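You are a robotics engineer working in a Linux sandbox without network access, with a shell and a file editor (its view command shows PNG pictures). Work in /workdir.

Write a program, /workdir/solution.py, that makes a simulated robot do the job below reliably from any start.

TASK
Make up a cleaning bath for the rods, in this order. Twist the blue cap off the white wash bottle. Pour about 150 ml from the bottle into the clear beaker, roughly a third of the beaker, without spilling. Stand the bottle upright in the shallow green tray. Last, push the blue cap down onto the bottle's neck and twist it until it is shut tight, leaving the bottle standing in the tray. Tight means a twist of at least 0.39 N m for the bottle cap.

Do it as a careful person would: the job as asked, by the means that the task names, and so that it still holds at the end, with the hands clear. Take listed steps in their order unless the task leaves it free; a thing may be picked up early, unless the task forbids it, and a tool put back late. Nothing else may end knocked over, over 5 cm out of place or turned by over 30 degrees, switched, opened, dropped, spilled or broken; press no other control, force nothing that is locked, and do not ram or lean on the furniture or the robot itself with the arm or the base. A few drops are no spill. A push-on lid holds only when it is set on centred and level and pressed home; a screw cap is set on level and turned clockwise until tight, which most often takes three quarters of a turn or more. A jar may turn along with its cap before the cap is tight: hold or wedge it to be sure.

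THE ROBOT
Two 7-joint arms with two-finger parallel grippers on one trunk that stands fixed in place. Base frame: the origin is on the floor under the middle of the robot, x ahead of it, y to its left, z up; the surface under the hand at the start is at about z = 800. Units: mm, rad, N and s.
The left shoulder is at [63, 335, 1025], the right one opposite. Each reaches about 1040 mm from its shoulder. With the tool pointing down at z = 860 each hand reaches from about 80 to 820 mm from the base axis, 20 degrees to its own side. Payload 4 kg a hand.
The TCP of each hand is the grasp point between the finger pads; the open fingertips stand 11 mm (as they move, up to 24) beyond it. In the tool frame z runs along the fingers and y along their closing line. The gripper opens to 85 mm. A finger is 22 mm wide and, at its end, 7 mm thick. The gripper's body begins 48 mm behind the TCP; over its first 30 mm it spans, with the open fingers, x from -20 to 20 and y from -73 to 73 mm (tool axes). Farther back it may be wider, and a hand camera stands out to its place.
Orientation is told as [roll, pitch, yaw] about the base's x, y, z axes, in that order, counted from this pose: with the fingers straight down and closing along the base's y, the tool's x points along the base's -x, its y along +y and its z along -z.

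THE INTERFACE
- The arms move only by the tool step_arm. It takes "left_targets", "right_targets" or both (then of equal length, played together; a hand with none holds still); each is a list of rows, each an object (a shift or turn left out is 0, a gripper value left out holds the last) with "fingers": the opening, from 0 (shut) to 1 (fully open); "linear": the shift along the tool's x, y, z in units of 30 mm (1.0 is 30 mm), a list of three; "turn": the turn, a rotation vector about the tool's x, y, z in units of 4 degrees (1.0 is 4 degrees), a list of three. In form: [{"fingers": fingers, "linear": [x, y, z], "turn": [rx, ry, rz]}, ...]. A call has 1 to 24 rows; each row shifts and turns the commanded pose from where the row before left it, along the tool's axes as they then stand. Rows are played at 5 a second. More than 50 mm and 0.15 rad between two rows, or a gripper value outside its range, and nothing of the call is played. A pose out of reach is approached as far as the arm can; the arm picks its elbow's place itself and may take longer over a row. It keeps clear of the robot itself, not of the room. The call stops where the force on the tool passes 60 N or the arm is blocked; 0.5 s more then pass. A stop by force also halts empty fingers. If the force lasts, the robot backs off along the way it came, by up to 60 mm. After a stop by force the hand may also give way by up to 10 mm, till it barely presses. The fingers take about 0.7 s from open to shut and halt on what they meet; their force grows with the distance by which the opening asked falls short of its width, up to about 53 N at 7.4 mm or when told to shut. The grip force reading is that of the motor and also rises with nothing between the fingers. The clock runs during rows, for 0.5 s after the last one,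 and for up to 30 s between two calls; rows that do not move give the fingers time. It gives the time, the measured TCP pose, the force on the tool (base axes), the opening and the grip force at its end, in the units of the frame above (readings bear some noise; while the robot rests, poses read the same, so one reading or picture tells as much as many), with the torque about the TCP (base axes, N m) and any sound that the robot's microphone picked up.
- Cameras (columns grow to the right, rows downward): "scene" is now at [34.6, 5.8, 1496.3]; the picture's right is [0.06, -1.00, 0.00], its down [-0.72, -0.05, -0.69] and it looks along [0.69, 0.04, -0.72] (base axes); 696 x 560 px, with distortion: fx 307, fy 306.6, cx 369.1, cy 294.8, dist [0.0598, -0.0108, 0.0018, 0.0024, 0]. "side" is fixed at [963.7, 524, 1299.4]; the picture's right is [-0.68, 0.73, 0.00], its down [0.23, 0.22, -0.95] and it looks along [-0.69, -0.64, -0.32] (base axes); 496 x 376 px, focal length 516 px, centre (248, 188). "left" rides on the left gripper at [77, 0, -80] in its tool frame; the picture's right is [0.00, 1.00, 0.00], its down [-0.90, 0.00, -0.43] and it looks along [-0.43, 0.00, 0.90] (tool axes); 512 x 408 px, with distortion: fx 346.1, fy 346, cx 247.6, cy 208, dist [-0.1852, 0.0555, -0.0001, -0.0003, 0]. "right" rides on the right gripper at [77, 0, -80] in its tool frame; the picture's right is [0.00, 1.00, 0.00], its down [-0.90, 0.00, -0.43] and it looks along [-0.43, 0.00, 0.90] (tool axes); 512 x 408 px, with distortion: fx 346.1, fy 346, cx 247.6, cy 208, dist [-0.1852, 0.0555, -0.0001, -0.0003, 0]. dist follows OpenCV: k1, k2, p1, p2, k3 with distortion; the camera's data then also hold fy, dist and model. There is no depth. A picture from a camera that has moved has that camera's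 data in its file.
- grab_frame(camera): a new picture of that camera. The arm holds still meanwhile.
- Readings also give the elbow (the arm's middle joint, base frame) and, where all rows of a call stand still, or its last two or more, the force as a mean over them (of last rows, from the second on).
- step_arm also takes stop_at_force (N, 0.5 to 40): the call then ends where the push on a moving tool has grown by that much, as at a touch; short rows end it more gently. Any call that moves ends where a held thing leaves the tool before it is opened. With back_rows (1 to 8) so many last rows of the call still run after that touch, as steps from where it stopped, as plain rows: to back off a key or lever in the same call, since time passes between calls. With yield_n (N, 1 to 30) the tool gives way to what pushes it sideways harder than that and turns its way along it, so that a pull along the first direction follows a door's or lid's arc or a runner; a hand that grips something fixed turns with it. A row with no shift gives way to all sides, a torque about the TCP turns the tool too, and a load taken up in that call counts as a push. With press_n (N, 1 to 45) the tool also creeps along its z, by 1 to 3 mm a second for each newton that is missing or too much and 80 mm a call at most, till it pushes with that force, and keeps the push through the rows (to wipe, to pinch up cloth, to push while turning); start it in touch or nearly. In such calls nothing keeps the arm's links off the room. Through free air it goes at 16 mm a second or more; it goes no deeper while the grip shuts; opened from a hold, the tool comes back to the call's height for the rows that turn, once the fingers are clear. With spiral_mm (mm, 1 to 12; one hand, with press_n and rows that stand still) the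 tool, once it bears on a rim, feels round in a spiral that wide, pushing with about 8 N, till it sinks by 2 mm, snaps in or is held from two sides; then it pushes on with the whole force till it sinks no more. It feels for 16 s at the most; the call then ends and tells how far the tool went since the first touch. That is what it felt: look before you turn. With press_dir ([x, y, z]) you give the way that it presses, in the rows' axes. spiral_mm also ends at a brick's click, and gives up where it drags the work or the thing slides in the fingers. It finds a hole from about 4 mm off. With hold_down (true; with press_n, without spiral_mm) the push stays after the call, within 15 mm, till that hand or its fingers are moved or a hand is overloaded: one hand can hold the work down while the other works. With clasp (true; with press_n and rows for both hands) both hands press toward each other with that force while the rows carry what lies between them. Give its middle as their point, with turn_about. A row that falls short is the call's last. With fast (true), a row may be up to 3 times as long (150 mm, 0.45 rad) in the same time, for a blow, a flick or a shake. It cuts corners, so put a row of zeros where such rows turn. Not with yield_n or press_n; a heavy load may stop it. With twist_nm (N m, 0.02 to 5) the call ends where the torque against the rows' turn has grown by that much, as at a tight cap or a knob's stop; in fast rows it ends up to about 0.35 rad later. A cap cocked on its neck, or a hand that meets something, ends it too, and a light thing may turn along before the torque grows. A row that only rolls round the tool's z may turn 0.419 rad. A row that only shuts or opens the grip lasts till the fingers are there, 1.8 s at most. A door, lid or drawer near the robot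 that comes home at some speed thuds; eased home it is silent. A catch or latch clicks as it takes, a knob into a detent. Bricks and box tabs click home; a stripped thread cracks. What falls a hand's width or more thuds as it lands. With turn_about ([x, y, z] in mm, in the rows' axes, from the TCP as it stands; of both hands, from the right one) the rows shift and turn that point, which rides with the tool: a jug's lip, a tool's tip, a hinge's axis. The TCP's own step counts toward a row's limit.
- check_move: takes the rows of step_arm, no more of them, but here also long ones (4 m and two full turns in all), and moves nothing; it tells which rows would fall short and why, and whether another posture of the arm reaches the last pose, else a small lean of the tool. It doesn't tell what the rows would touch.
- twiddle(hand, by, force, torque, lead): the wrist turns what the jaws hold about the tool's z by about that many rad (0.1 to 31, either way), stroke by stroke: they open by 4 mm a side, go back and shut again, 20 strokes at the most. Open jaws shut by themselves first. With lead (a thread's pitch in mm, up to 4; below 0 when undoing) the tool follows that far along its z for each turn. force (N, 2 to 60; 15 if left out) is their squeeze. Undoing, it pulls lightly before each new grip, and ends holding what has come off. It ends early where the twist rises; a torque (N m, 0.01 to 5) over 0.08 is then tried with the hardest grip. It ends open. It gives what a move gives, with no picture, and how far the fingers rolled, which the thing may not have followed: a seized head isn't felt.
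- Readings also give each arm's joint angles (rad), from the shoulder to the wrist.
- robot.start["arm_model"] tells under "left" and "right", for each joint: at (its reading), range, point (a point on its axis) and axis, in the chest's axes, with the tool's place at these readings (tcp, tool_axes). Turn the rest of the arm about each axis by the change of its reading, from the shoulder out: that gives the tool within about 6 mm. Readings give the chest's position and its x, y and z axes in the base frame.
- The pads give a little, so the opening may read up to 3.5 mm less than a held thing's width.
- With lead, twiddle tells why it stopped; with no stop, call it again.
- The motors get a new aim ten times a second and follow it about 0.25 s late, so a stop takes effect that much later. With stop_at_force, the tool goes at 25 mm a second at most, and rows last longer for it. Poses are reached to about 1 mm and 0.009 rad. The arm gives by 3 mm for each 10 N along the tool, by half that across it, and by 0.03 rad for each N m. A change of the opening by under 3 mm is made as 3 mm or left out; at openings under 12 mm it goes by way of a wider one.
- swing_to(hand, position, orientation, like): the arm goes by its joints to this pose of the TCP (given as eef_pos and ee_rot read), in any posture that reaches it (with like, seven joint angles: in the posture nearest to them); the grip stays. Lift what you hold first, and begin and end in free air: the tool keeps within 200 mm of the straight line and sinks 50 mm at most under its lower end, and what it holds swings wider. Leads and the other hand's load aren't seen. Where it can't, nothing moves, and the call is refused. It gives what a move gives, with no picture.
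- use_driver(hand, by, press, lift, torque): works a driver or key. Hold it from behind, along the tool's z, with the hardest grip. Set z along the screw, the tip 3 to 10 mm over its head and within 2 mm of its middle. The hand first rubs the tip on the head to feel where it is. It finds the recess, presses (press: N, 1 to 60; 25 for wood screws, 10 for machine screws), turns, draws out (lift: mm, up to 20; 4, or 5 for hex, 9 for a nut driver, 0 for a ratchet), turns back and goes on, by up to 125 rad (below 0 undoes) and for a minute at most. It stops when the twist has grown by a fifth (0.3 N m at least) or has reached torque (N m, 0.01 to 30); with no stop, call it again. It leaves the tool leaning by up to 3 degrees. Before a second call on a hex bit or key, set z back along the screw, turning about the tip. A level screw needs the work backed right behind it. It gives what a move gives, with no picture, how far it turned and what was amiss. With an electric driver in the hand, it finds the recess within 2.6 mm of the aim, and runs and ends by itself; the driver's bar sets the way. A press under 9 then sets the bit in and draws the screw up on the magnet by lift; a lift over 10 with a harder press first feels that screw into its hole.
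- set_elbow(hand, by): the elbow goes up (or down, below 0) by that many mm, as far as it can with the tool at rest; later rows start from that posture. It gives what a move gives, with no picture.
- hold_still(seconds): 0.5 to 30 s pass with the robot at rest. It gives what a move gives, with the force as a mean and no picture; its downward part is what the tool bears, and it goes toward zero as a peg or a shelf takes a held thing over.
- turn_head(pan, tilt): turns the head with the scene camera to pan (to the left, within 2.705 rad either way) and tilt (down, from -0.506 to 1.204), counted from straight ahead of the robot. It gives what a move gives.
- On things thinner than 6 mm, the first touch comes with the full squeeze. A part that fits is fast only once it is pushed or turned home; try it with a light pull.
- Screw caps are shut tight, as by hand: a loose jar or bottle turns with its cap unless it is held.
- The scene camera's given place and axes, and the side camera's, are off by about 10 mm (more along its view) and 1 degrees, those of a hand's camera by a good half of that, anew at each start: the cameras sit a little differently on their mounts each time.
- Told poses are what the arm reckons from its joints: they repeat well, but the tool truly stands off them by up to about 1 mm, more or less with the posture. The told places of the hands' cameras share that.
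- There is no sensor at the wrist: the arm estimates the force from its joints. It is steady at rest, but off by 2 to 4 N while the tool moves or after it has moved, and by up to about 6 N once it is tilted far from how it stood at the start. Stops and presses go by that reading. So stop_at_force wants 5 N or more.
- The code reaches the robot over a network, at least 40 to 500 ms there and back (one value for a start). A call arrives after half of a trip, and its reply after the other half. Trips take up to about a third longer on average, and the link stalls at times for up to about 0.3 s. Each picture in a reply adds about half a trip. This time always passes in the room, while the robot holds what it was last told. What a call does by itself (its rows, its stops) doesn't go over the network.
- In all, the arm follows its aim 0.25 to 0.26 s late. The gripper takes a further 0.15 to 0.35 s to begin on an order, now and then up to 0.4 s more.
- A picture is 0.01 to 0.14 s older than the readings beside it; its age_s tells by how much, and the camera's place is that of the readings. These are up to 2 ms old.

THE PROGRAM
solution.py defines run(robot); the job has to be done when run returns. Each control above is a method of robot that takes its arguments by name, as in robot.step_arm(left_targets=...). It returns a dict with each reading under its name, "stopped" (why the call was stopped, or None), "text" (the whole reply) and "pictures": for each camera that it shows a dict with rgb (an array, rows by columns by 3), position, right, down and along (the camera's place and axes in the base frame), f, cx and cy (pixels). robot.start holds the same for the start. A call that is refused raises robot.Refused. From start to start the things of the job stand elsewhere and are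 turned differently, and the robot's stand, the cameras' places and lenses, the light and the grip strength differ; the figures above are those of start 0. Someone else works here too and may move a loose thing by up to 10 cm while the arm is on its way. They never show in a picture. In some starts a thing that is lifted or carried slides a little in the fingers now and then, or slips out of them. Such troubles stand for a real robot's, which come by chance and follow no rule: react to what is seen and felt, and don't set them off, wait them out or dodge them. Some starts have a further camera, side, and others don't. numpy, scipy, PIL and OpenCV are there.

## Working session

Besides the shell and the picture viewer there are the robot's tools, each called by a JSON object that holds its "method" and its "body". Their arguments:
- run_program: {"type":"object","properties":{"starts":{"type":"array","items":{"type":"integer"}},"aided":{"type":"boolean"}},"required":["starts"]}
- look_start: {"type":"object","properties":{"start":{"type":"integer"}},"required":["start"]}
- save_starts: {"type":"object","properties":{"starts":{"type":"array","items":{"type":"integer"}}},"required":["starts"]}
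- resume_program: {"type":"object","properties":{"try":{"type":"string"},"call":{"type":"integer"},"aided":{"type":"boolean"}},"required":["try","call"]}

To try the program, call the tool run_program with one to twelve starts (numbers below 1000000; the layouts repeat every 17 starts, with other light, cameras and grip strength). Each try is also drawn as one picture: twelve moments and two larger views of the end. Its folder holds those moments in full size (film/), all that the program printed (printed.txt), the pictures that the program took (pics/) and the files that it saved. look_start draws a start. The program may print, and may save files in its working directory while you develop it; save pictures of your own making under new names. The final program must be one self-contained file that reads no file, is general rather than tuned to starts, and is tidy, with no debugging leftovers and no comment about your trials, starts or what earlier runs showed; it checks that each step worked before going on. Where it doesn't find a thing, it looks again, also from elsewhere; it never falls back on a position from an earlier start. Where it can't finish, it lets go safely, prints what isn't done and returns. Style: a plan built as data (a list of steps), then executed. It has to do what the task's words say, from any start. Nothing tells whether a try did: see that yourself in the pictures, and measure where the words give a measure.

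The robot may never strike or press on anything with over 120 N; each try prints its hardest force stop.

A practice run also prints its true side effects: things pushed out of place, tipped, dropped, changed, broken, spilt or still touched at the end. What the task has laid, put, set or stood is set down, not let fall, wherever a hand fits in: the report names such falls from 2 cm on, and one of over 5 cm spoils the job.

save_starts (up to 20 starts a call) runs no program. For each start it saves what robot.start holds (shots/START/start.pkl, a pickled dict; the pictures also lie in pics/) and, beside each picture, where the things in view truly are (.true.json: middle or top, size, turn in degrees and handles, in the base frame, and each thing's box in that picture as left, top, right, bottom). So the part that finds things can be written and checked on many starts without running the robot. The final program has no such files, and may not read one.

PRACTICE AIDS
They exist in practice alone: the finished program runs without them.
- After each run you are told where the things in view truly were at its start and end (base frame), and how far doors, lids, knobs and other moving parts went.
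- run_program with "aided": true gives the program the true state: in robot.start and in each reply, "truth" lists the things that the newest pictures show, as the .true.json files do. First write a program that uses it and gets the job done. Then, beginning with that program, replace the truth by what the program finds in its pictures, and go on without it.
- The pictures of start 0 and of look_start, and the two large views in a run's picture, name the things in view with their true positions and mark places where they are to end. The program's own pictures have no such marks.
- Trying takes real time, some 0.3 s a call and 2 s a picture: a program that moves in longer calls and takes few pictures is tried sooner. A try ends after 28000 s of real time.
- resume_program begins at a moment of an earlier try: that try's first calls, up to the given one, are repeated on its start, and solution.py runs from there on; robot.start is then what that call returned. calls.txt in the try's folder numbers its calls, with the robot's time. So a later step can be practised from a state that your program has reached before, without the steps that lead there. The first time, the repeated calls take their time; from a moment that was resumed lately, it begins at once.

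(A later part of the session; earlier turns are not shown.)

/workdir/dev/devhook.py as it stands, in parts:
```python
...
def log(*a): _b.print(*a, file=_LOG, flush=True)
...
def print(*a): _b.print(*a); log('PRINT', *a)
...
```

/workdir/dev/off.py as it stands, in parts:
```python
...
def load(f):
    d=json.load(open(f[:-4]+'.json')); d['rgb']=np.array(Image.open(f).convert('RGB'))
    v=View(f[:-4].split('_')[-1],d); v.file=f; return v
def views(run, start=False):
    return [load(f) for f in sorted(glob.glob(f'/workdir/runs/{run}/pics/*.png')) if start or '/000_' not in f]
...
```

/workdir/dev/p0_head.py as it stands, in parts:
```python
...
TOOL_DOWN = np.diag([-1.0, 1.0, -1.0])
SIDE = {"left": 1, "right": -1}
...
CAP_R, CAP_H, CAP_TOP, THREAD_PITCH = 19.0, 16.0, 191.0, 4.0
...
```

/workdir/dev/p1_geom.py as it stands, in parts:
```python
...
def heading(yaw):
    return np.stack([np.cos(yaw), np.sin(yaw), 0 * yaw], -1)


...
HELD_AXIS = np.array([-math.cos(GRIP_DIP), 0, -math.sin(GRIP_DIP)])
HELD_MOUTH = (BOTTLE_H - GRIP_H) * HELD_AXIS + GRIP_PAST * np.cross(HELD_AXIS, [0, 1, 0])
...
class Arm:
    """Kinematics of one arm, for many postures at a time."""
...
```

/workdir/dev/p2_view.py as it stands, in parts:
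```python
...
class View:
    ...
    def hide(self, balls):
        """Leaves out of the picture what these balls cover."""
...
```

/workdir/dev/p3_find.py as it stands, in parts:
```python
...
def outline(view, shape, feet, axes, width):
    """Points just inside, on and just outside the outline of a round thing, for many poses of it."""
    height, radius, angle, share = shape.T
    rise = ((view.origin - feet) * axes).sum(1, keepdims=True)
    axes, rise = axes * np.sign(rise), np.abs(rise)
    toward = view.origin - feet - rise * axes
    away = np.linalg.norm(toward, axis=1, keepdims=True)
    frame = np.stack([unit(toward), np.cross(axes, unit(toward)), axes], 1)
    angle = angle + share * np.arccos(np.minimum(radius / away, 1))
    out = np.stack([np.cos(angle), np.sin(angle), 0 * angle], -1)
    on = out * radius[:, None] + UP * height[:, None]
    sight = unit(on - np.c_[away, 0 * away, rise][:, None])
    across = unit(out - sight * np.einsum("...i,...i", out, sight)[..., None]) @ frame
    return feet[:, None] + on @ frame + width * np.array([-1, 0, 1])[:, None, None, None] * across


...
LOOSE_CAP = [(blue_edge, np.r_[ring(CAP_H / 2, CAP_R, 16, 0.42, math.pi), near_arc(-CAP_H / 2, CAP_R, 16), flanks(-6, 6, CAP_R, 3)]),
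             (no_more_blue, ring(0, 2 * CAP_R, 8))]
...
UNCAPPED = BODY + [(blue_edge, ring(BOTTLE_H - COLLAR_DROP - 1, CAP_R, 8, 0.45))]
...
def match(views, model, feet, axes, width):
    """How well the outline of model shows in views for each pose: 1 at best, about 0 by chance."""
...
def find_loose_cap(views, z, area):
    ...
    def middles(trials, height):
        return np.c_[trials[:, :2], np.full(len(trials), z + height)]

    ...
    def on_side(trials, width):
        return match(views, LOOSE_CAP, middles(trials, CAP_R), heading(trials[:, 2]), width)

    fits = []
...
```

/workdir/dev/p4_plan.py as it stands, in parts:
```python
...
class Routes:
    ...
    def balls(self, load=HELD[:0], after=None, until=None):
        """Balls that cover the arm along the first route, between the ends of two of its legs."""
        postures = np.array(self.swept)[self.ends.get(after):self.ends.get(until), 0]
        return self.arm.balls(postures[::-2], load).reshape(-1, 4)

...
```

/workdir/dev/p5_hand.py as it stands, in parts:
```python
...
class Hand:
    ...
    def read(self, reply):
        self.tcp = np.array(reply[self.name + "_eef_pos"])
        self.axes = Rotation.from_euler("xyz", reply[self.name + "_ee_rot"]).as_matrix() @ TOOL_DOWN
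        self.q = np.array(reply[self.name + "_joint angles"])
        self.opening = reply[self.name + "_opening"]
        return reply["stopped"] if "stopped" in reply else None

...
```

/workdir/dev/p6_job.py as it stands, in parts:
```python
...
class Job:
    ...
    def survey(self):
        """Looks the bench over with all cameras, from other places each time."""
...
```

{"method": "run_program", "body": {"starts": [0,17,37,38], "aided": true}}

```text
start 0: the program ran to its end; ended at 361 s after 183 calls; force stops 0; side effects: spilled 316 ml or g; wash bottle is still touched; something was spilt; picture: runs/021_start0/film.png
truly, at the start (base frame, mm): tool wash bottle middle [663.0, 4.0, 894.0], turned 134.0 degrees; cleaning beaker middle [425.0, 145.0, 855.0], turned -22.0 degrees; green rod tray top [423.0, -112.0, 804.0], turned -90.0 degrees; carbide rod blank middle [419.0, -376.0, 894.0], turned -180.0 degrees; carbide rod blank middle [335.0, -376.0, 894.0], turned -180.0 degrees; carbide rod blank middle [335.0, -418.0, 894.0], turned -110.0 degrees; oil felt tin middle [316.0, 180.0, 808.0], turned -180.0 degrees; carbide rod blank middle [335.0, -460.0, 894.0], turned -40.0 degrees; green rod tray middle [423.0, -112.0, 808.0], turned -90.0 degrees; bottle cap middle [663.0, 4.0, 983.0], turned 134.0 degrees; aluminium rod pallet middle [382.0, -418.0, 833.0], turned -180.0 degrees; felt oiling block middle [326.0, 300.0, 812.0], turned -165.0 degrees; ruby tipped master pin middle [275.0, -450.0, 852.0], turned -180.0 degrees; master pin stand middle [275.0, -450.0, 820.0], turned -180.0 degrees; bench brush middle [517.0, 397.0, 822.0], turned -160.0 degrees
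truly, at the end (base frame, mm): tool wash bottle middle [575.0, 149.0, 894.0], turned 161.0 degrees; cleaning beaker middle [399.0, 184.0, 855.0], turned -39.0 degrees; green rod tray top [423.0, -112.0, 804.0], turned -90.0 degrees; bench brush middle [517.0, 397.0, 822.0], turned -160.0 degrees; wiping cloth middle [708.0, 342.0, 801.0], its own corners [[784.0, 437.0, 802.0], [619.0, 418.0, 801.0], [634.0, 252.0, 801.0], [800.0, 270.0, 801.0]], 100% lying open; station power selector middle [838.0, 150.0, 895.0], turned to 60.0 degrees (shut 0.0, open 60.0); carbide rod blank middle [419.0, -376.0, 894.0], turned -180.0 degrees; oil felt tin middle [316.0, 180.0, 808.0], turned -180.0 degrees; carbide rod blank middle [335.0, -376.0, 894.0], turned -180.0 degrees; felt oiling block middle [326.0, 300.0, 812.0], turned -165.0 degrees; carbide rod blank middle [335.0, -418.0, 894.0], turned -110.0 degrees; carbide rod blank middle [335.0, -460.0, 894.0], turned -40.0 degrees; green rod tray middle [423.0, -112.0, 808.0], turned -90.0 degrees; aluminium rod pallet middle [382.0, -418.0, 833.0], turned -180.0 degrees; ruby tipped master pin middle [275.0, -450.0, 852.0], turned -180.0 degrees; marker pen middle [550.0, 540.0, 809.0], turned -168.0 degrees
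truly, parts that move: station power selector turns from 0 (shut) to 60 (open) degrees: 60 at the start, 60 to 60 on the way, 60 at the end; station emergency stop slides from 0 (shut) to 6 (open) mm: 0 at the start, 0 to 0 on the way, 0 at the end; demagnetiser lid turns from 0 (shut) to 105 (open) degrees: -0 at the start, -0 to -0 on the way, -0 at the end; reset button slides from 0 (shut) to 4 (open) mm: -0 at the start, -0 to -0 on the way, -0 at the end; demag button slides from 0 (shut) to 4 (open) mm: -0 at the start, -0 to -0 on the way, -0 at the end; stop button slides from 0 (shut) to 4 (open) mm: -0 at the start, -0 to -0 on the way, -0 at the end; blow button slides from 0 (shut) to 4 (open) mm: -0 at the start, -0 to -0 on the way, -0 at the end
Setback in 'pour 150 ml into the beaker': the bottle gave too little
Setback in 'pour 150 ml into the beaker': the beaker has been moved
Setback in 'pour 150 ml into the beaker': the beaker has been moved
Setback in 'pour 150 ml into the beaker': the beaker has been moved
Setback in 'pour 150 ml into the beaker': the beaker has been moved
Setback in 'pour 150 ml into the beaker': the bottle gave too little
Setback in 'put the bottle down': the arm with the bottle was stopped: the arm fell short of its aim
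Not done: pour 150 ml into the beaker; stand the bottle in the tray; push the cap onto the neck; twist the cap tight; take the hands clear

start 17: the program ran to its end; ended at 297 s after 160 calls; force stops 0; side effects: none; picture: runs/021_start17/film.png
truly, at the start (base frame, mm): tool wash bottle middle [663.0, 4.0, 894.0], turned 134.0 degrees; cleaning beaker middle [425.0, 145.0, 855.0], turned -22.0 degrees; green rod tray top [423.0, -112.0, 804.0], turned -90.0 degrees; oil felt tin middle [316.0, 180.0, 808.0], turned 180.0 degrees; carbide rod blank middle [335.0, -376.0, 894.0], turned 180.0 degrees; carbide rod blank middle [419.0, -376.0, 894.0], turned 180.0 degrees; felt oiling block middle [326.0, 300.0, 812.0], turned -165.0 degrees; carbide rod blank middle [335.0, -418.0, 894.0], turned -110.0 degrees; bottle cap middle [663.0, 4.0, 983.0], turned 134.0 degrees; green rod tray middle [423.0, -112.0, 808.0], turned -90.0 degrees; carbide rod blank middle [335.0, -460.0, 894.0], turned -40.0 degrees; bench brush middle [517.0, 397.0, 822.0], turned -160.0 degrees; aluminium rod pallet middle [382.0, -418.0, 833.0], turned 180.0 degrees
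truly, at the end (base frame, mm): tool wash bottle middle [422.0, -115.0, 903.0], turned 104.0 degrees; cleaning beaker middle [425.0, 145.0, 855.0], turned -22.0 degrees; green rod tray top [423.0, -112.0, 804.0], turned -90.0 degrees; bottle cap middle [422.0, -115.0, 992.0], turned 151.0 degrees; carbide rod blank middle [335.0, -376.0, 894.0], turned 180.0 degrees; carbide rod blank middle [419.0, -376.0, 894.0], turned 180.0 degrees; carbide rod blank middle [335.0, -418.0, 894.0], turned -110.0 degrees; carbide rod blank middle [335.0, -460.0, 894.0], turned -40.0 degrees; green rod tray middle [423.0, -112.0, 808.0], turned -90.0 degrees; aluminium rod pallet middle [382.0, -418.0, 833.0], turned 180.0 degrees; ruby tipped master pin middle [275.0, -450.0, 852.0], turned 180.0 degrees; master pin stand middle [275.0, -450.0, 820.0], turned 180.0 degrees; oil felt tin middle [316.0, 180.0, 808.0], turned 180.0 degrees; steel setting block middle [682.0, -232.0, 811.0], turned 180.0 degrees
truly, parts that move: station power selector turns from 0 (shut) to 60 (open) degrees: 60 at the start, 60 to 60 on the way, 60 at the end; demag button slides from 0 (shut) to 4 (open) mm: -0 at the start, -0 to -0 on the way, -0 at the end; reset button slides from 0 (shut) to 4 (open) mm: -0 at the start, -0 to -0 on the way, -0 at the end; blow button slides from 0 (shut) to 4 (open) mm: -0 at the start, -0 to -0 on the way, -0 at the end; station emergency stop slides from 0 (shut) to 6 (open) mm: 0 at the start, 0 to 0 on the way, 0 at the end; demagnetiser lid turns from 0 (shut) to 105 (open) degrees: -0 at the start, -0 to -0 on the way, -0 at the end; stop button slides from 0 (shut) to 4 (open) mm: -0 at the start, -0 to -0 on the way, -0 at the end
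Done, with about 151 ml in the beaker.

start 37: the program ran to its end; ended at 331 s after 168 calls; force stops 0; side effects: none; picture: runs/021_start37/film.png
truly, at the start (base frame, mm): tool wash bottle middle [788.0, -75.0, 894.0], turned -36.0 degrees; cleaning beaker middle [656.0, 110.0, 855.0], turned -143.0 degrees; green rod tray top [562.0, -111.0, 804.0], turned 112.0 degrees; carbide rod blank middle [385.0, -376.0, 894.0], turned 180.0 degrees; oil felt tin middle [376.0, 180.0, 808.0], turned 180.0 degrees; carbide rod blank middle [385.0, -418.0, 894.0], turned -110.0 degrees; carbide rod blank middle [469.0, -377.0, 894.0], turned 180.0 degrees; felt oiling block middle [386.0, 300.0, 812.0], turned -165.0 degrees; carbide rod blank middle [385.0, -460.0, 894.0], turned -40.0 degrees; aluminium rod pallet middle [432.0, -419.0, 833.0], turned 180.0 degrees; ruby tipped master pin middle [325.0, -450.0, 852.0], turned 180.0 degrees
truly, at the end (base frame, mm): tool wash bottle middle [562.0, -110.0, 903.0], turned -5.0 degrees; cleaning beaker middle [656.0, 110.0, 855.0], turned -143.0 degrees; green rod tray top [563.0, -111.0, 804.0], turned 113.0 degrees; bottle cap middle [562.0, -110.0, 992.0], turned -19.0 degrees; carbide rod blank middle [469.0, -377.0, 894.0], turned 180.0 degrees; carbide rod blank middle [385.0, -376.0, 894.0], turned 180.0 degrees; carbide rod blank middle [385.0, -418.0, 894.0], turned -110.0 degrees; green rod tray middle [563.0, -111.0, 808.0], turned 113.0 degrees; carbide rod blank middle [385.0, -460.0, 894.0], turned -40.0 degrees; aluminium rod pallet middle [432.0, -419.0, 833.0], turned 180.0 degrees; ruby tipped master pin middle [325.0, -450.0, 852.0], turned 180.0 degrees; steel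 setting block middle [732.0, -232.0, 811.0], turned 180.0 degrees; master pin stand middle [325.0, -450.0, 820.0], turned 180.0 degrees; oil felt tin middle [376.0, 180.0, 808.0], turned 180.0 degrees
truly, parts that move: station power selector turns from 0 (shut) to 60 (open) degrees: 60 at the start, 60 to 60 on the way, 60 at the end; demagnetiser lid turns from 0 (shut) to 105 (open) degrees: -0 at the start, -0 to -0 on the way, -0 at the end; station emergency stop slides from 0 (shut) to 6 (open) mm: 0 at the start, 0 to 0 on the way, 0 at the end; reset button slides from 0 (shut) to 4 (open) mm: -0 at the start, -0 to -0 on the way, -0 at the end; demag button slides from 0 (shut) to 4 (open) mm: -0 at the start, -0 to -0 on the way, -0 at the end; stop button slides from 0 (shut) to 4 (open) mm: -0 at the start, -0 to -0 on the way, -0 at the end; blow button slides from 0 (shut) to 4 (open) mm: -0 at the start, -0 to -0 on the way, -0 at the end; machine hatch door slides from 0 (shut) to 370 (open) mm: 0 at the start, 0 to 0 on the way, 0 at the end
Done, with about 153 ml in the beaker.

start 38: the program ran to its end; ended at 323 s after 167 calls; force stops 0; side effects: none; picture: runs/021_start38/film.png
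truly, at the start (base frame, mm): tool wash bottle middle [648.0, -81.0, 894.0], turned 159.0 degrees; cleaning beaker middle [546.0, 144.0, 855.0], turned -66.0 degrees; green rod tray top [298.0, -152.0, 804.0], turned -157.0 degrees; carbide rod blank middle [419.0, -376.0, 894.0], turned -180.0 degrees; carbide rod blank middle [335.0, -376.0, 894.0], turned -180.0 degrees; carbide rod blank middle [335.0, -418.0, 894.0], turned -110.0 degrees; bottle cap middle [648.0, -81.0, 983.0], turned 159.0 degrees; carbide rod blank middle [335.0, -460.0, 894.0], turned -40.0 degrees; aluminium rod pallet middle [382.0, -418.0, 833.0], turned -180.0 degrees; felt oiling block middle [290.0, 145.0, 812.0], turned -165.0 degrees; green rod tray middle [298.0, -152.0, 808.0], turned -157.0 degrees; oil felt tin middle [280.0, 25.0, 808.0], turned -180.0 degrees; ruby tipped master pin middle [275.0, -450.0, 852.0], turned -180.0 degrees; master pin stand middle [275.0, -450.0, 820.0], turned -180.0 degrees; steel setting block middle [682.0, -232.0, 811.0], turned -180.0 degrees
truly, at the end (base frame, mm): tool wash bottle middle [297.0, -158.0, 903.0], turned 132.0 degrees; cleaning beaker middle [546.0, 144.0, 855.0], turned -66.0 degrees; green rod tray top [298.0, -152.0, 804.0], turned -157.0 degrees; bottle cap middle [297.0, -158.0, 992.0], turned 44.0 degrees; green rod tray middle [298.0, -152.0, 808.0], turned -157.0 degrees; oil felt tin middle [280.0, 25.0, 808.0], turned -180.0 degrees; carbide rod blank middle [335.0, -376.0, 894.0], turned -180.0 degrees; carbide rod blank middle [419.0, -376.0, 894.0], turned -180.0 degrees; felt oiling block middle [290.0, 145.0, 812.0], turned -165.0 degrees; carbide rod blank middle [335.0, -418.0, 894.0], turned -110.0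 degrees; carbide rod blank middle [335.0, -460.0, 894.0], turned -40.0 degrees; aluminium rod pallet middle [382.0, -418.0, 833.0], turned -180.0 degrees; ruby tipped master pin middle [275.0, -450.0, 852.0], turned -180.0 degrees
truly, parts that move: station power selector turns from 0 (shut) to 60 (open) degrees: 60 at the start, 60 to 60 on the way, 60 at the end; demag button slides from 0 (shut) to 4 (open) mm: -0 at the start, -0 to -0 on the way, -0 at the end; reset button slides from 0 (shut) to 4 (open) mm: -0 at the start, -0 to -0 on the way, -0 at the end; ink pad lid turns from 0 (shut) to 180 (open) degrees: 180 at the start, 180 to 180 on the way, 180 at the end; demagnetiser lid turns from 0 (shut) to 105 (open) degrees: -0 at the start, -0 to -0 on the way, -0 at the end; station emergency stop slides from 0 (shut) to 6 (open) mm: 0 at the start, 0 to 0 on the way, 0 at the end; stop button slides from 0 (shut) to 4 (open) mm: -0 at the start, -0 to -0 on the way, -0 at the end; blow button slides from 0 (shut) to 4 (open) mm: -0 at the start, -0 to -0 on the way, -0 at the end
Done, with about 155 ml in the beaker.
```

```bash
cd /workdir; W=140 ./lg 021_start0 | head -32; grep -n "PIC" runs/021_start0/log.txt | sed -n 10,36p | cut -c1-190
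```

```text
== 021_start0
 find bottle [662.24 3.99 800. ] 0.87
 find beaker [424.42 144.49 800. ] 0.79
 find tray [ 422.29 -113.31 809. ] 0.86
 plan left [5.75] {'grip': [662, 2, 895, 270], 'shift': [570, -12, 930, 270], 'to beaker': [536, 112, 930, 255], 'to tray': [421, -115, 930,
 plan right [6.04] {'grip': [663, 6, 895, 60], 'shift': [571, 22, 930, 60], 'to beaker': [526, 88, 930, 60], 'to tray': [422, -111, 930, 105
 plan left [5.75] {'grip': [662, 2, 895, 270], 'shift': [570, -12, 930, 270], 'to beaker': [536, 112, 930, 255], 'to tray': [421, -115, 930,
 find bottle [660.93 3.03 800. ] 0.94
 find bottle [661.08 3.11 800. ] 0.95
 see bottle [663.3 4.62 800. ] 0.85
 see bottle [663.16 3.3 800. ] 0.74
 plan left [5.08] {'shift': [570, -12, 930, 270], 'to beaker': [524, 84, 930, 240], 'to tray': [421, -115, 930, 240]}
35 step_arm 88.3  STOP stopped in row 7 (left hand): the force on the tool changed by as much as was asked; the c 
 see bottle [571.09 -9.06 800. ] 0.87
 see cap [571.61 -10.56 991. ] 0.82
 see cap [570.94 -11.22 991. ] 0.75
46 twiddle 122.7 {'hand': 'right', 'by': -12.0, 'force': 50, 'lead': -4.0} STOP it has come off its thread and is still held -5.428 
 cap and mouth [570.94 -10.04 988. ] 0.95 [-3.36 -0.72 6.14 0. ] 0.84
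 plan left [5.04] {'to beaker': [524, 84, 930, 240], 'to tray': [421, -115, 930, 240]}
51 step_arm 133.1  STOP stopped in row 7 (right hand): the force on the tool changed by as much as was asked; the 
 plan left [5.55] {'to beaker': [524, 84, 930, 240], 'to tray': [421, -115, 930, 240]}
 find beaker [424.78 144.13 800. ] 0.95
 find beaker [425.5 144.29 800. ] 0.78
 beaker [425.96 145.18 800. ] 0.68
 pour 83.0 12.21 12.21
 pour 86.0 18.32 18.32
 pour 89.0 34.61 34.61
 pour 92.0 46.82 46.82
 pour 95.0 77.36 77.36
 pour 97.18 73.29 73.29
 pour 99.48 79.39 79.39
 pour 101.6 81.43 81.43
38:21 PIC 10 right {"bottle": [[663.0, 4.0, 894.0], 0], "beaker": [[425.0, 145.0, 855.0], 0], "cap": [[663.0, 4.0, 983.0], 0], "tray": [[423.0, -112.0, 808.0], 0]}
39:22 PIC 11 scene {"bottle": [[663.0, 4.0, 894.0], 0], "beaker": [[425.0, 145.0, 855.0], 0], "cap": [[663.0, 4.0, 983.0], 0], "tray": [[423.0, -112.0, 808.0], 0]}
46:25 PIC 12 right {"bottle": [[663.0, 4.0, 894.0], 0], "beaker": [[425.0, 145.0, 855.0], 0], "cap": [[663.0, 4.0, 983.0], 0], "tray": [[423.0, -112.0, 808.0], 0]}
47:26 PIC 13 scene {"bottle": [[663.0, 4.0, 894.0], 0], "beaker": [[425.0, 145.0, 855.0], 0], "cap": [[663.0, 4.0, 983.0], 0], "tray": [[423.0, -112.0, 808.0], 0]}
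49:27 PIC 14 left {"bottle": [[663.0, 4.0, 894.0], 0], "beaker": [[425.0, 145.0, 855.0], 0], "cap": [[663.0, 4.0, 983.0], 0], "tray": [[423.0, -112.0, 808.0], 0]}
53:29 PIC 15 left {"bottle": [[663.0, 4.0, 894.0], 0], "beaker": [[425.0, 145.0, 855.0], 0], "cap": [[663.0, 4.0, 983.0], 0], "tray": [[423.0, -112.0, 808.0], 0]}
71:37 PIC 16 left {"bottle": [[571.0, -10.0, 894.0], 0], "beaker": [[425.0, 145.0, 855.0], 0], "cap": [[571.0, -10.0, 983.0], 0], "tray": [[423.0, -112.0, 808.0], 0]}
82:42 PIC 17 right {"bottle": [[571.0, -10.0, 894.0], 0], "beaker": [[425.0, 145.0, 855.0], 0], "cap": [[571.0, -10.0, 984.0], 0], "tray": [[423.0, -112.0, 808.0], 0]}
86:44 PIC 18 right {"bottle": [[571.0, -10.0, 894.0], 0], "beaker": [[425.0, 145.0, 855.0], 0], "cap": [[571.0, -10.0, 983.0], 0], "tray": [[423.0, -112.0, 808.0], 0]}
94:48 PIC 19 right {"bottle": [[571.0, -9.0, 894.0], 0], "beaker": [[425.0, 145.0, 855.0], 0], "cap": [[570.0, -10.0, 1041.0], 0], "tray": [[423.0, -112.0, 808.0], 0]}
112:55 PIC 20 right {"bottle": [[571.0, -9.0, 894.0], 0], "beaker": [[425.0, 145.0, 855.0], 0], "tray": [[423.0, -112.0, 808.0], 0], "cap": [[572.0, -222.0, 808.0], 0]}
113:56 PIC 21 scene {"bottle": [[571.0, -9.0, 894.0], 0], "beaker": [[425.0, 145.0, 855.0], 0], "tray": [[423.0, -112.0, 808.0], 0], "cap": [[572.0, -222.0, 808.0], 0]}
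120:59 PIC 22 right {"bottle": [[515.0, 67.0, 894.0], 1], "beaker": [[425.0, 145.0, 855.0], 0], "tray": [[423.0, -112.0, 808.0], 0], "cap": [[572.0, -222.0, 808.0], 0]}
121:60 PIC 23 scene {"bottle": [[515.0, 67.0, 894.0], 1], "beaker": [[425.0, 145.0, 855.0], 0], "tray": [[423.0, -112.0, 808.0], 0], "cap": [[572.0, -222.0, 808.0], 0]}
123:61 PIC 24 right {"bottle": [[515.0, 67.0, 894.0], 1], "beaker": [[425.0, 145.0, 855.0], 0], "tray": [[423.0, -112.0, 808.0], 0], "cap": [[572.0, -222.0, 808.0], 0]}
130:65 PIC 25 right {"bottle": [[501.0, 43.0, 905.0], 53], "beaker": [[425.0, 145.0, 855.0], 0], "tray": [[423.0, -112.0, 808.0], 0], "cap": [[572.0, -222.0, 808.0], 0]}
136:68 PIC 26 right {"bottle": [[500.0, 41.0, 909.0], 56], "beaker": [[425.0, 145.0, 855.0], 0], "tray": [[423.0, -112.0, 808.0], 0], "cap": [[572.0, -222.0, 808.0], 0]}
142:71 PIC 27 right {"bottle": [[501.0, 37.0, 911.0], 59], "beaker": [[425.0, 145.0, 855.0], 0], "tray": [[423.0, -112.0, 808.0], 0], "cap": [[572.0, -222.0, 808.0], 0]}
148:74 PIC 28 right {"bottle": [[501.0, 35.0, 914.0], 62], "beaker": [[425.0, 145.0, 855.0], 0], "tray": [[423.0, -112.0, 808.0], 0], "cap": [[572.0, -222.0, 808.0], 0]}
154:77 PIC 29 right {"bottle": [[500.0, 31.0, 917.0], 65], "beaker": [[425.0, 145.0, 855.0], 0], "tray": [[423.0, -112.0, 808.0], 0], "cap": [[572.0, -222.0, 808.0], 0]}
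160:80 PIC 30 right {"bottle": [[500.0, 28.0, 917.0], 68], "beaker": [[425.0, 145.0, 855.0], 0], "tray": [[423.0, -112.0, 808.0], 0], "cap": [[572.0, -222.0, 808.0], 0]}
166:83 PIC 31 right {"bottle": [[499.0, 26.0, 920.0], 71], "beaker": [[425.0, 145.0, 855.0], 0], "tray": [[423.0, -112.0, 808.0], 0], "cap": [[572.0, -222.0, 808.0], 0]}
172:86 PIC 32 right {"bottle": [[497.0, 23.0, 923.0], 74], "beaker": [[425.0, 145.0, 855.0], 0], "tray": [[423.0, -112.0, 808.0], 0], "cap": [[572.0, -222.0, 808.0], 0]}
178:89 PIC 33 right {"bottle": [[496.0, 21.0, 925.0], 77], "beaker": [[425.0, 145.0, 855.0], 0], "tray": [[423.0, -112.0, 808.0], 0], "cap": [[572.0, -222.0, 808.0], 0]}
184:92 PIC 34 right {"bottle": [[494.0, 19.0, 930.0], 80], "beaker": [[425.0, 145.0, 855.0], 0], "tray": [[423.0, -112.0, 808.0], 0], "cap": [[572.0, -222.0, 808.0], 0]}
190:95 PIC 35 right {"bottle": [[491.0, 17.0, 933.0], 83], "beaker": [[425.0, 145.0, 855.0], 0], "tray": [[423.0, -112.0, 808.0], 0], "cap": [[572.0, -222.0, 808.0], 0]}
196:98 PIC 36 right {"bottle": [[488.0, 15.0, 937.0], 86], "beaker": [[425.0, 145.0, 855.0], 0], "tray": [[423.0, -112.0, 808.0], 0], "cap": [[572.0, -222.0, 808.0], 0]}
```

View /workdir/runs/021_start0/film.png

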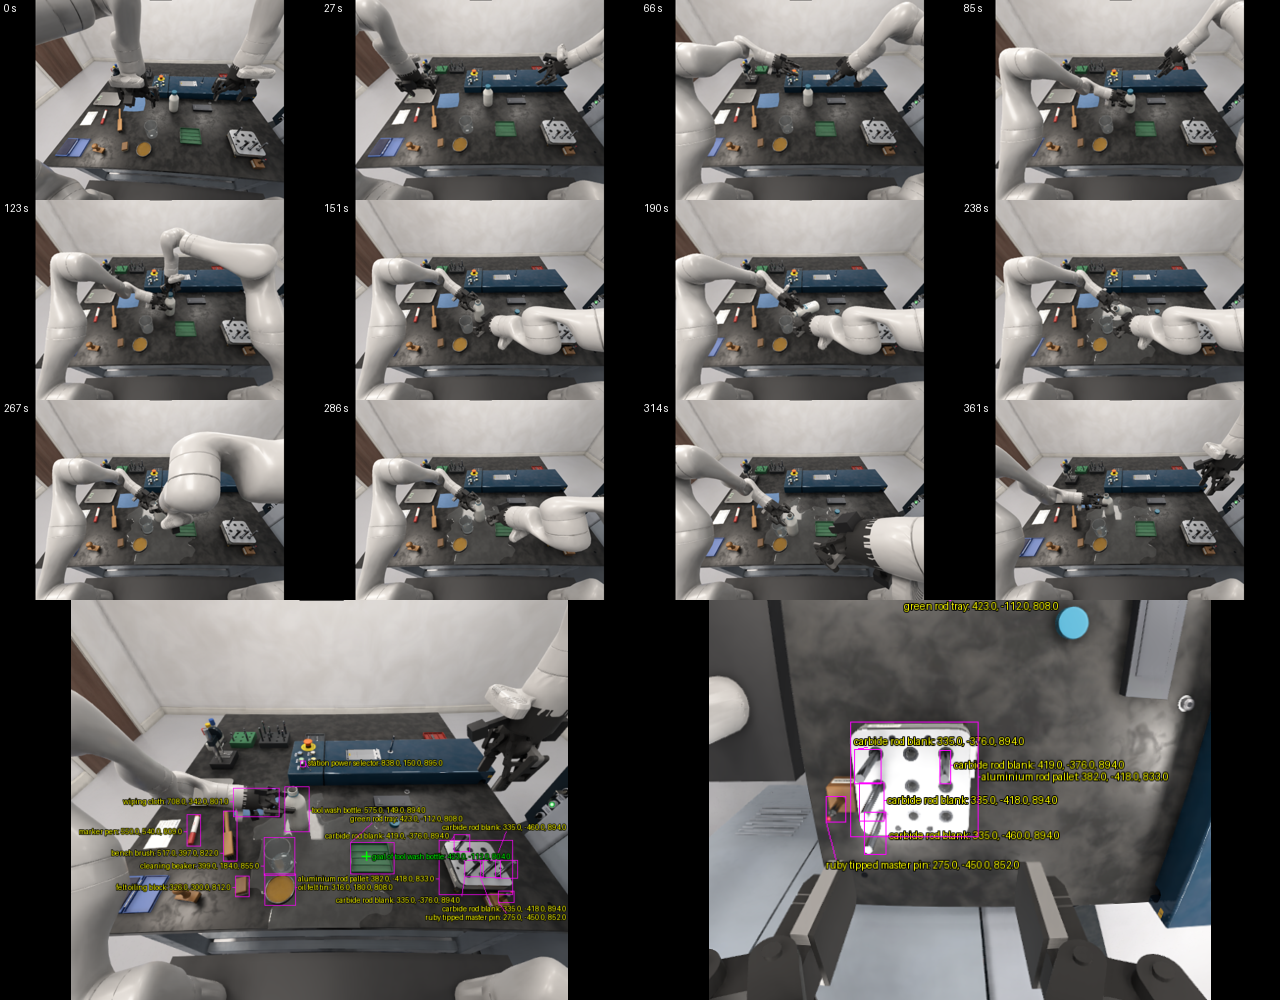

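```bash
cd /workdir; sed -n 114,135p runs/021_start0/log.txt | grep -v PIC | cut -c1-190; sed -n 56,70p runs/021_start0/log.txt | grep -v PIC | cut -c1-170; ./pic 021_start0 3 0.85 16 22 23 24 33 36
```

```text
   NOTE find beaker [424.78 144.13 800.  ] 0.95
57 step_arm 146.5 {'left_targets': 11}    
      l [523.7, 84.2, 932.2] [-0.005, -1.126, -2.091] F[-2.5, -1.1, 2.1] Tz0.37 o70.4 g50.6 q[-0.02, 1.0, -0.05, 1.22, -0.87, 1.65, -0.79]
   NOTE steer [ 321.49   40.84 1028.32    0.79    0.81    0.  ] [0.39]
58 step_arm 149.8 {'right_targets': 9}    
      r [321.9, 40.0, 1027.6] [-0.002, -0.754, 0.79] F[0.8, 0.5, 1.0] Tz0.19 o60.0 g0.0 q[0.11, 0.04, -0.99, 2.21, 0.93, 0.29, 2.03]
   NOTE find beaker [425.5  144.29 800.  ] 0.78
   NOTE beaker [425.96 145.18 800.  ] 0.68
62 step_arm 156.5 {'left_targets': 19}    
      l [496.5, 75.4, 926.2] [1.045, -0.541, 2.906] F[-1.5, 1.2, -5.6] Tz0.29 o70.4 g50.0 q[-0.12, 0.97, -0.26, 1.34, -0.76, 1.5, 0.15]
63 step_arm 157.5 {'left_targets': 1}    
      l [494.4, 76.4, 931.3] [1.063, -0.489, 2.872] F[-1.1, 0.3, -4.0] Tz-0.05 o70.4 g50.3 q[-0.13, 0.96, -0.27, 1.35, -0.75, 1.49, 0.2]
64 hold_still 159.9 {'seconds': 1.5}   
   NOTE level 5.0 0.04 4.07 0.0
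   NOTE pour 53.0 None 0.0
66 step_arm 161.4 {'left_targets': 1}    
      l [491.7, 75.9, 934.1] [1.079, -0.436, 2.841] F[-2.0, 1.4, -5.3] Tz0.25 o70.4 g50.5 q[-0.13, 0.96, -0.29, 1.36, -0.75, 1.49, 0.26]
67 hold_still 163.7 {'seconds': 1.5}   
      l [663.2, 0.8, 895.0] [-0.005, -1.136, -1.569] F[-1.8, 1.2, 0.5] Tz0.31 o85.2 g0.0 q[0.06, 1.06, -0.04, 1.22, -1.24, 1.22, -0.94]
31 step_arm 79.2 {'left_targets': 3}    
      l [662.8, 0.7, 895.3] [-0.002, -1.138, -1.573] F[-1.2, 0.6, 0.6] Tz0.19 o70.8 g52.9 q[0.06, 1.06, -0.04, 1.22, -1.24, 1.21, -0.94]
   NOTE plan left [5.08] {'shift': [570, -12, 930, 270], 'to beaker': [524, 84, 930, 240], 'to tray': [421, -115, 930, 240]}
   NOTE steer [ 614.23 -179.31 1130.89   -4.97    1.      0.  ] [0.1]
32 step_arm 81.9 {'right_targets': 5}    
      r [613.7, -179.1, 1131.7] [-0.004, -0.567, 1.312] F[3.5, -1.8, 1.1] Tz0.29 o85.2 g0.1 q[0.21, 0.5, 0.42, 1.11, -0.76, 1.52, -1.65]
33 step_arm 85.0 {'left_targets': 11}    
      l [570.6, -12.3, 930.1] [-0.002, -1.138, -1.571] F[-0.6, 0.9, -4.7] Tz0.08 o70.8 g52.8 q[0.05, 0.85, -0.11, 1.61, -1.32, 1.1, -0.77]
34 step_arm 86.0 {'left_targets': 1}    
      l [570.6, -12.4, 914.8] [-0.002, -1.14, -1.571] F[-0.1, 0.1, -4.0] Tz0.05 o70.8 g52.4 q[0.06, 0.88, -0.09, 1.61, -1.34, 1.11, -0.73]
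35 step_arm 88.3 {'left_targets': 9, 'stop_at_force': 6} STOP stopped in row 7 (left hand): the force on the tool changed by as much as was asked; the c   
      l [570.9, -12.6, 895.7] [-0.002, -1.138, -1.571] F[-1.6, 1.4, -2.2] Tz0.19 o70.8 g51.9 q[0.06, 0.92, -0.09, 1.61, -1.35, 1.1, -0.69]
36 step_arm 90.1 {'left_targets': 3}    
      l [570.9, -12.6, 895.6] [-0.002, -1.138, -1.571] F[-1.5, 1.1, 0.1] Tz0.15 o85.2 g0.0 q[0.06, 0.92, -0.09, 1.61, -1.35, 1.1, -0.69]
```

View /workdir/pics/m.png

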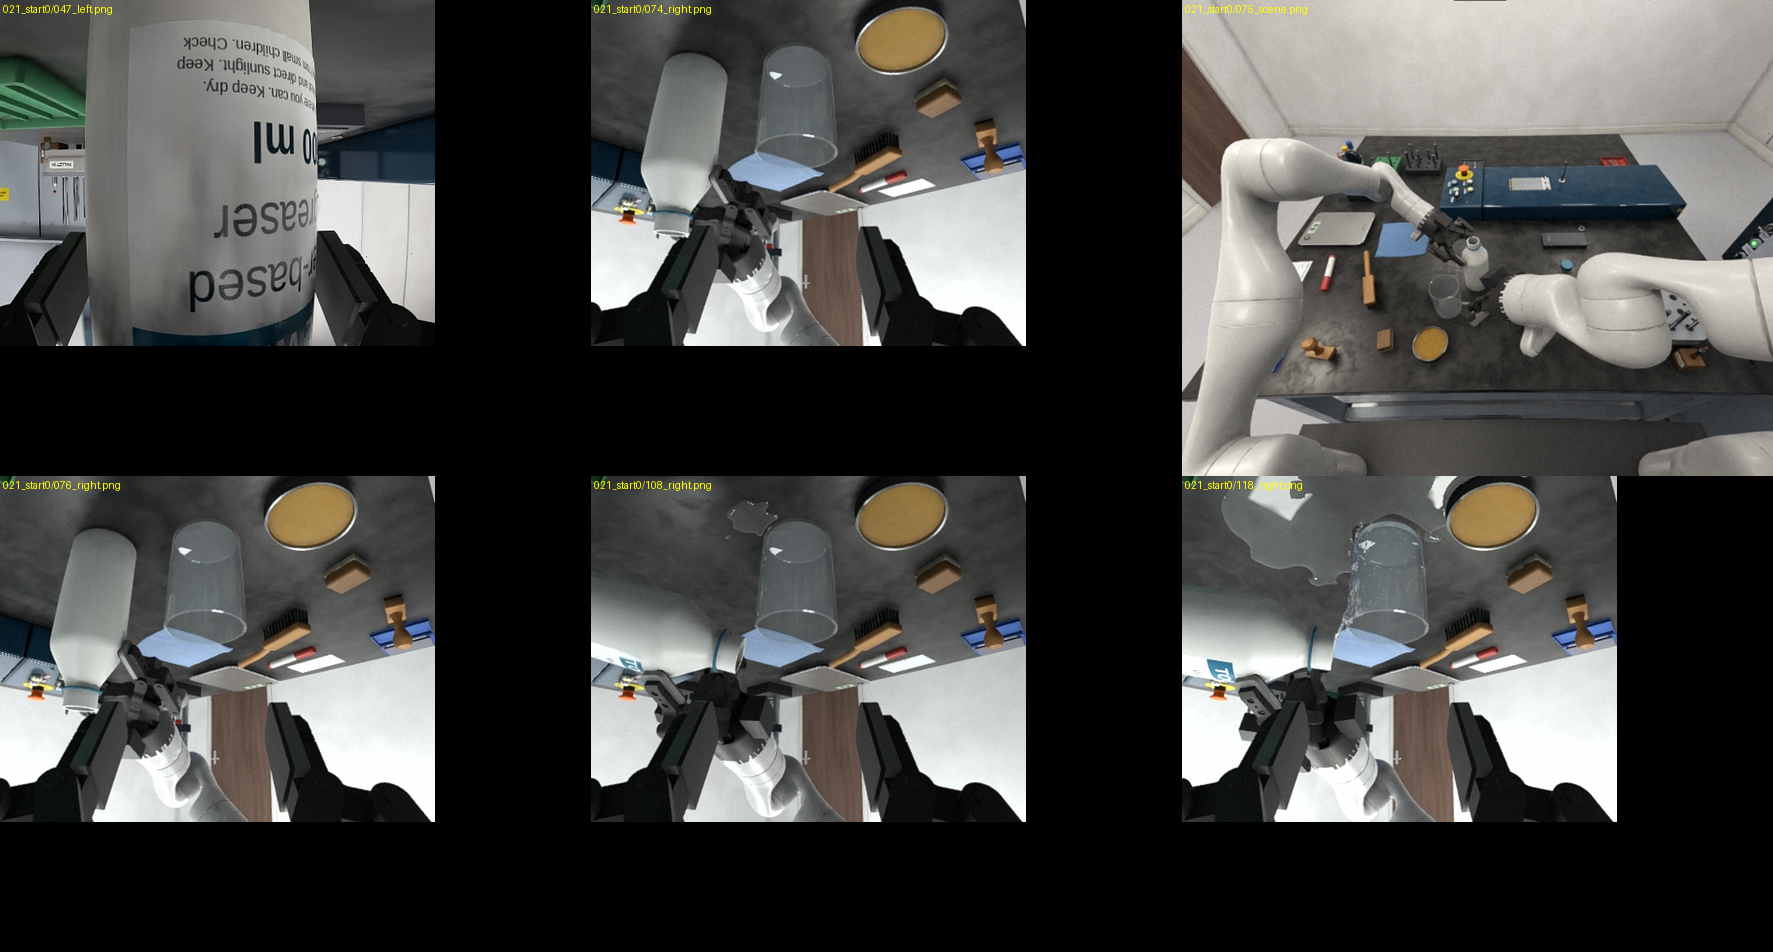

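```bash
cd /workdir/dev; python3 - <<'E'
s=open('p3_find.py').read()
s=s.replace("""    rise = ((view.origin - feet) * axes).sum(1, keepdims=True)
    axes, rise = axes * np.sign(rise), np.abs(rise)
    toward = view.origin - feet - rise * axes
""","""    axes = np.broadcast_to(axes, feet.shape)
    rise = ((view.origin - feet) * axes).sum(1, keepdims=True)
    toward = view.origin - feet - rise * axes
""")
s=s.replace("""        return match(views, LOOSE_CAP, middles(trials, CAP_R), heading(trials[:, 2]), width)
""","""        places, axes = middles(trials, CAP_R), heading(trials[:, 2])
        facing = np.sign(((views[0].origin - places) * axes).sum(1, keepdims=True))
        return match(views[:1], LOOSE_CAP, places, facing * axes, width)
""")
open('p3_find.py','w').write(s)
E
grep -n "find_loose_cap" p6_job.py; cat >> off.py <<'E'
def states(run):
    """for each PIC: truth, and each hand's (tcp, axes, q, opening)"""
    out=[]; H={}
    for l in open(f'/workdir/runs/{run}/log.txt'):
        m=re.match(r'\s+([lr]) (\[.*?\]) (\[.*?\]) F.* o([\d.]+) g.* q(\[.*\])',l)
        if m: H={**H,{'l':'left','r':'right'}[m[1]]:(np.array(json.loads(m[2])),Rotation.from_euler('xyz',json.loads(m[3])).as_matrix()@TOOL_DOWN,np.array(json.loads(m[5])),float(m[4]))}
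        if ' PIC ' in l: out.append(({k:(np.array(v[0]),v[1]) for k,v in json.loads(l[l.index('{'):]).items()},H))
    return out
def arms(run):
    S=pickle.load(open(f'/workdir/runs/{run}/start.pkl','rb')); return {n:Arm(S['arm_model'][n],np.array(S['chest position'])) for n in SIDE}
def held(run):
    V,_=survey(run); A=arms(run)
    for k,(v,(T,H)) in enumerate(zip(V,states(run))):
        for n,(tcp,ax,q,o) in H.items():
            if 68<o<76 and v.camera!=n and 'bottle' in T and tcp[2]>915:
                v.hide(np.concatenate([A[m].balls(H[m][2][None])[0] for m in H]))
                yield k+1,v,T,tcp,ax
E
cat > t38.py <<'E'
exec(open('/workdir/dev/off.py').read())
AL=np.arange(-60,16.)
for run in sys.argv[1:]:
    s=run
    for k,v,T,tcp,ax in held(run):
        if k>60: break
        axis=ax@HELD_AXIS; foot=tcp+ax@HELD_MOUTH-188*axis
        d=T['bottle'][0]-(foot+94*axis); al=d@axis; side=d-al*axis
        f=match([v],UNCAPPED,foot+side+AL[:,None]*axis,axis,2.5)
        i=f.argmax(); other=f[np.abs(AL-AL[i])>8].max()
        if T['bottle'][1] in range(57,80): continue
        s+=f"\n  {k} {v.camera[0]} tilt{T['bottle'][1]} true {al:.0f}/{np.linalg.norm(side):.0f} est {AL[i]:.0f} q{f[i]:.2f} m{f[i]-other:.2f}" if T['bottle'][1]<5 and v.camera!='scene' else f" | {v.camera[0]}{T['bottle'][1]} {al:.0f}>{AL[i]:.0f} m{f[i]-other:.2f}"
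    print(s)
E
python3 t38.py 021_start0 021_start17 021_start37 021_start38 020_start35 020_start39
```

```text
42:            place, _, quality = find_loose_cap(views, level, WORKPLACE)
387:            foot, axis, quality = find_loose_cap([view], room.cap[2], (room.cap, (12, 12)))
021_start0
  22 r tilt1 true -37/22 est -38 q0.96 m0.31 | s1 -37>-41 m0.02
  24 r tilt1 true -37/22 est -38 q0.96 m0.31 | r53 -37>-38 m0.08 | r56 -38>-38 m0.07 | r80 -38>-17 m0.04 | r83 -38>-16 m0.06 | r86 -38>2 m0.00 | r89 -38>-1 m0.00 | r92 -38>-38 m0.01 | r95 -38>-38 m0.12 | r97 -38>-38 m0.01 | r99 -39>-38 m0.10 | r101 -39>-38 m0.09 | r103 -39>-39 m0.07
  44 r tilt1 true -37/22 est -40 q0.72 m0.22 | s1 -37>-14 m0.01
  46 r tilt1 true -37/22 est -33 q0.74 m0.18 | s1 -37>-41 m0.00
  48 r tilt1 true -37/22 est -35 q0.72 m0.24 | s1 -37>-8 m0.01
  50 r tilt1 true -37/22 est 8 q0.31 m0.03 | s1 -37>-40 m0.00
  52 r tilt1 true -37/22 est -38 q0.76 m0.24 | s1 -37>-11 m0.03
  54 r tilt1 true -37/21 est -38 q0.73 m0.22 | s1 -37>-11 m0.01
  56 r tilt1 true -37/21 est -33 q0.69 m0.08 | s1 -37>-3 m0.02
  58 r tilt1 true -37/21 est -33 q0.69 m0.05 | s1 -37>-11 m0.02
  60 r tilt1 true -37/21 est -38 q0.70 m0.15
021_start17
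  22 r tilt2 true -2/2 est -1 q0.93 m0.27 | s2 -2>-4 m0.16
  24 r tilt2 true -2/2 est -1 q0.93 m0.27 | r53 -3>-6 m0.23 | r56 -3>0 m0.17 | r83 -2>-1 m0.17 | r85 -2>0 m0.20 | r86 -3>-1 m0.27
  38 r tilt2 true -2/1 est -2 q0.94 m0.30
  39 r tilt2 true -2/1 est -1 q0.92 m0.19 | s2 -2>-3 m0.10
  41 r tilt2 true -3/0 est -5 q0.91 m0.30 | s2 -3>-5 m0.10
021_start37
  22 r tilt0 true 0/1 est -1 q0.45 m0.33 | s0 0>0 m0.06
  24 r tilt0 true 0/1 est -1 q0.46 m0.36 | r53 0>-26 m0.01 | r56 0>-41 m0.01 | r80 1>-1 m0.34 | r83 -0>-2 m0.34 | r85 -0>-2 m0.36 | r85 0>-1 m0.35
  38 r tilt0 true 1/1 est 0 q0.45 m0.37
  39 r tilt0 true 1/1 est -1 q0.44 m0.41 | s0 1>1 m0.05
  41 r tilt0 true 1/1 est -2 q0.49 m0.20 | s0 1>1 m0.05
021_start38
  22 r tilt0 true -1/0 est -1 q0.85 m0.43 | s0 -1>-3 m0.09
  24 r tilt0 true -1/0 est -1 q0.88 m0.43 | r53 -1>1 m0.42 | r56 -1>1 m0.36 | r80 0>-1 m0.19 | r83 -1>-2 m0.24 | r85 -1>-2 m0.21 | r86 -1>0 m0.15
  38 r tilt0 true -0/1 est -2 q0.82 m0.34
  39 r tilt0 true 1/2 est -2 q0.87 m0.37 | s0 1>1 m0.05
  41 r tilt0 true -1/0 est -2 q0.78 m0.23 | s0 -1>5 m0.02
020_start35
  22 l tilt0 true -1/2 est -4 q0.93 m0.36 | s0 -1>-4 m0.07
  24 l tilt0 true -1/2 est -2 q0.91 m0.34 | l53 -2>-1 m0.23 | l56 -1>-1 m0.19 | l80 -1>0 m0.23 | l83 -1>1 m0.20 | l85 -2>0 m0.20 | l86 -0>2 m0.15 | l88 -1>0 m0.11
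  39 l tilt0 true -0/1 est -3 q0.95 m0.35
  40 l tilt0 true -0/1 est -3 q0.90 m0.30 | s0 -0>-4 m0.09
  42 l tilt0 true -1/1 est -5 q0.98 m0.28 | s0 -1>-4 m0.07
020_start39
  21 r tilt0 true -0/1 est -2 q0.58 m0.17 | s0 -1>14 m0.01
  23 r tilt0 true -1/1 est -2 q0.57 m0.17 | r53 -1>-4 m0.16 | r56 -1>-8 m0.10 | r80 -1>-5 m0.16 | r83 -1>-3 m0.14 | r85 -1>-5 m0.19 | r85 -2>-5 m0.23 | r86 -2>-4 m0.22
  38 r tilt0 true -1/1 est -1 q0.58 m0.16
  39 r tilt0 true -1/1 est -4 q0.52 m0.27 | s0 -1>-6 m0.08
  41 r tilt1 true -3/2 est -4 q0.85 m0.29 | s1 -3>-2 m0.05
```

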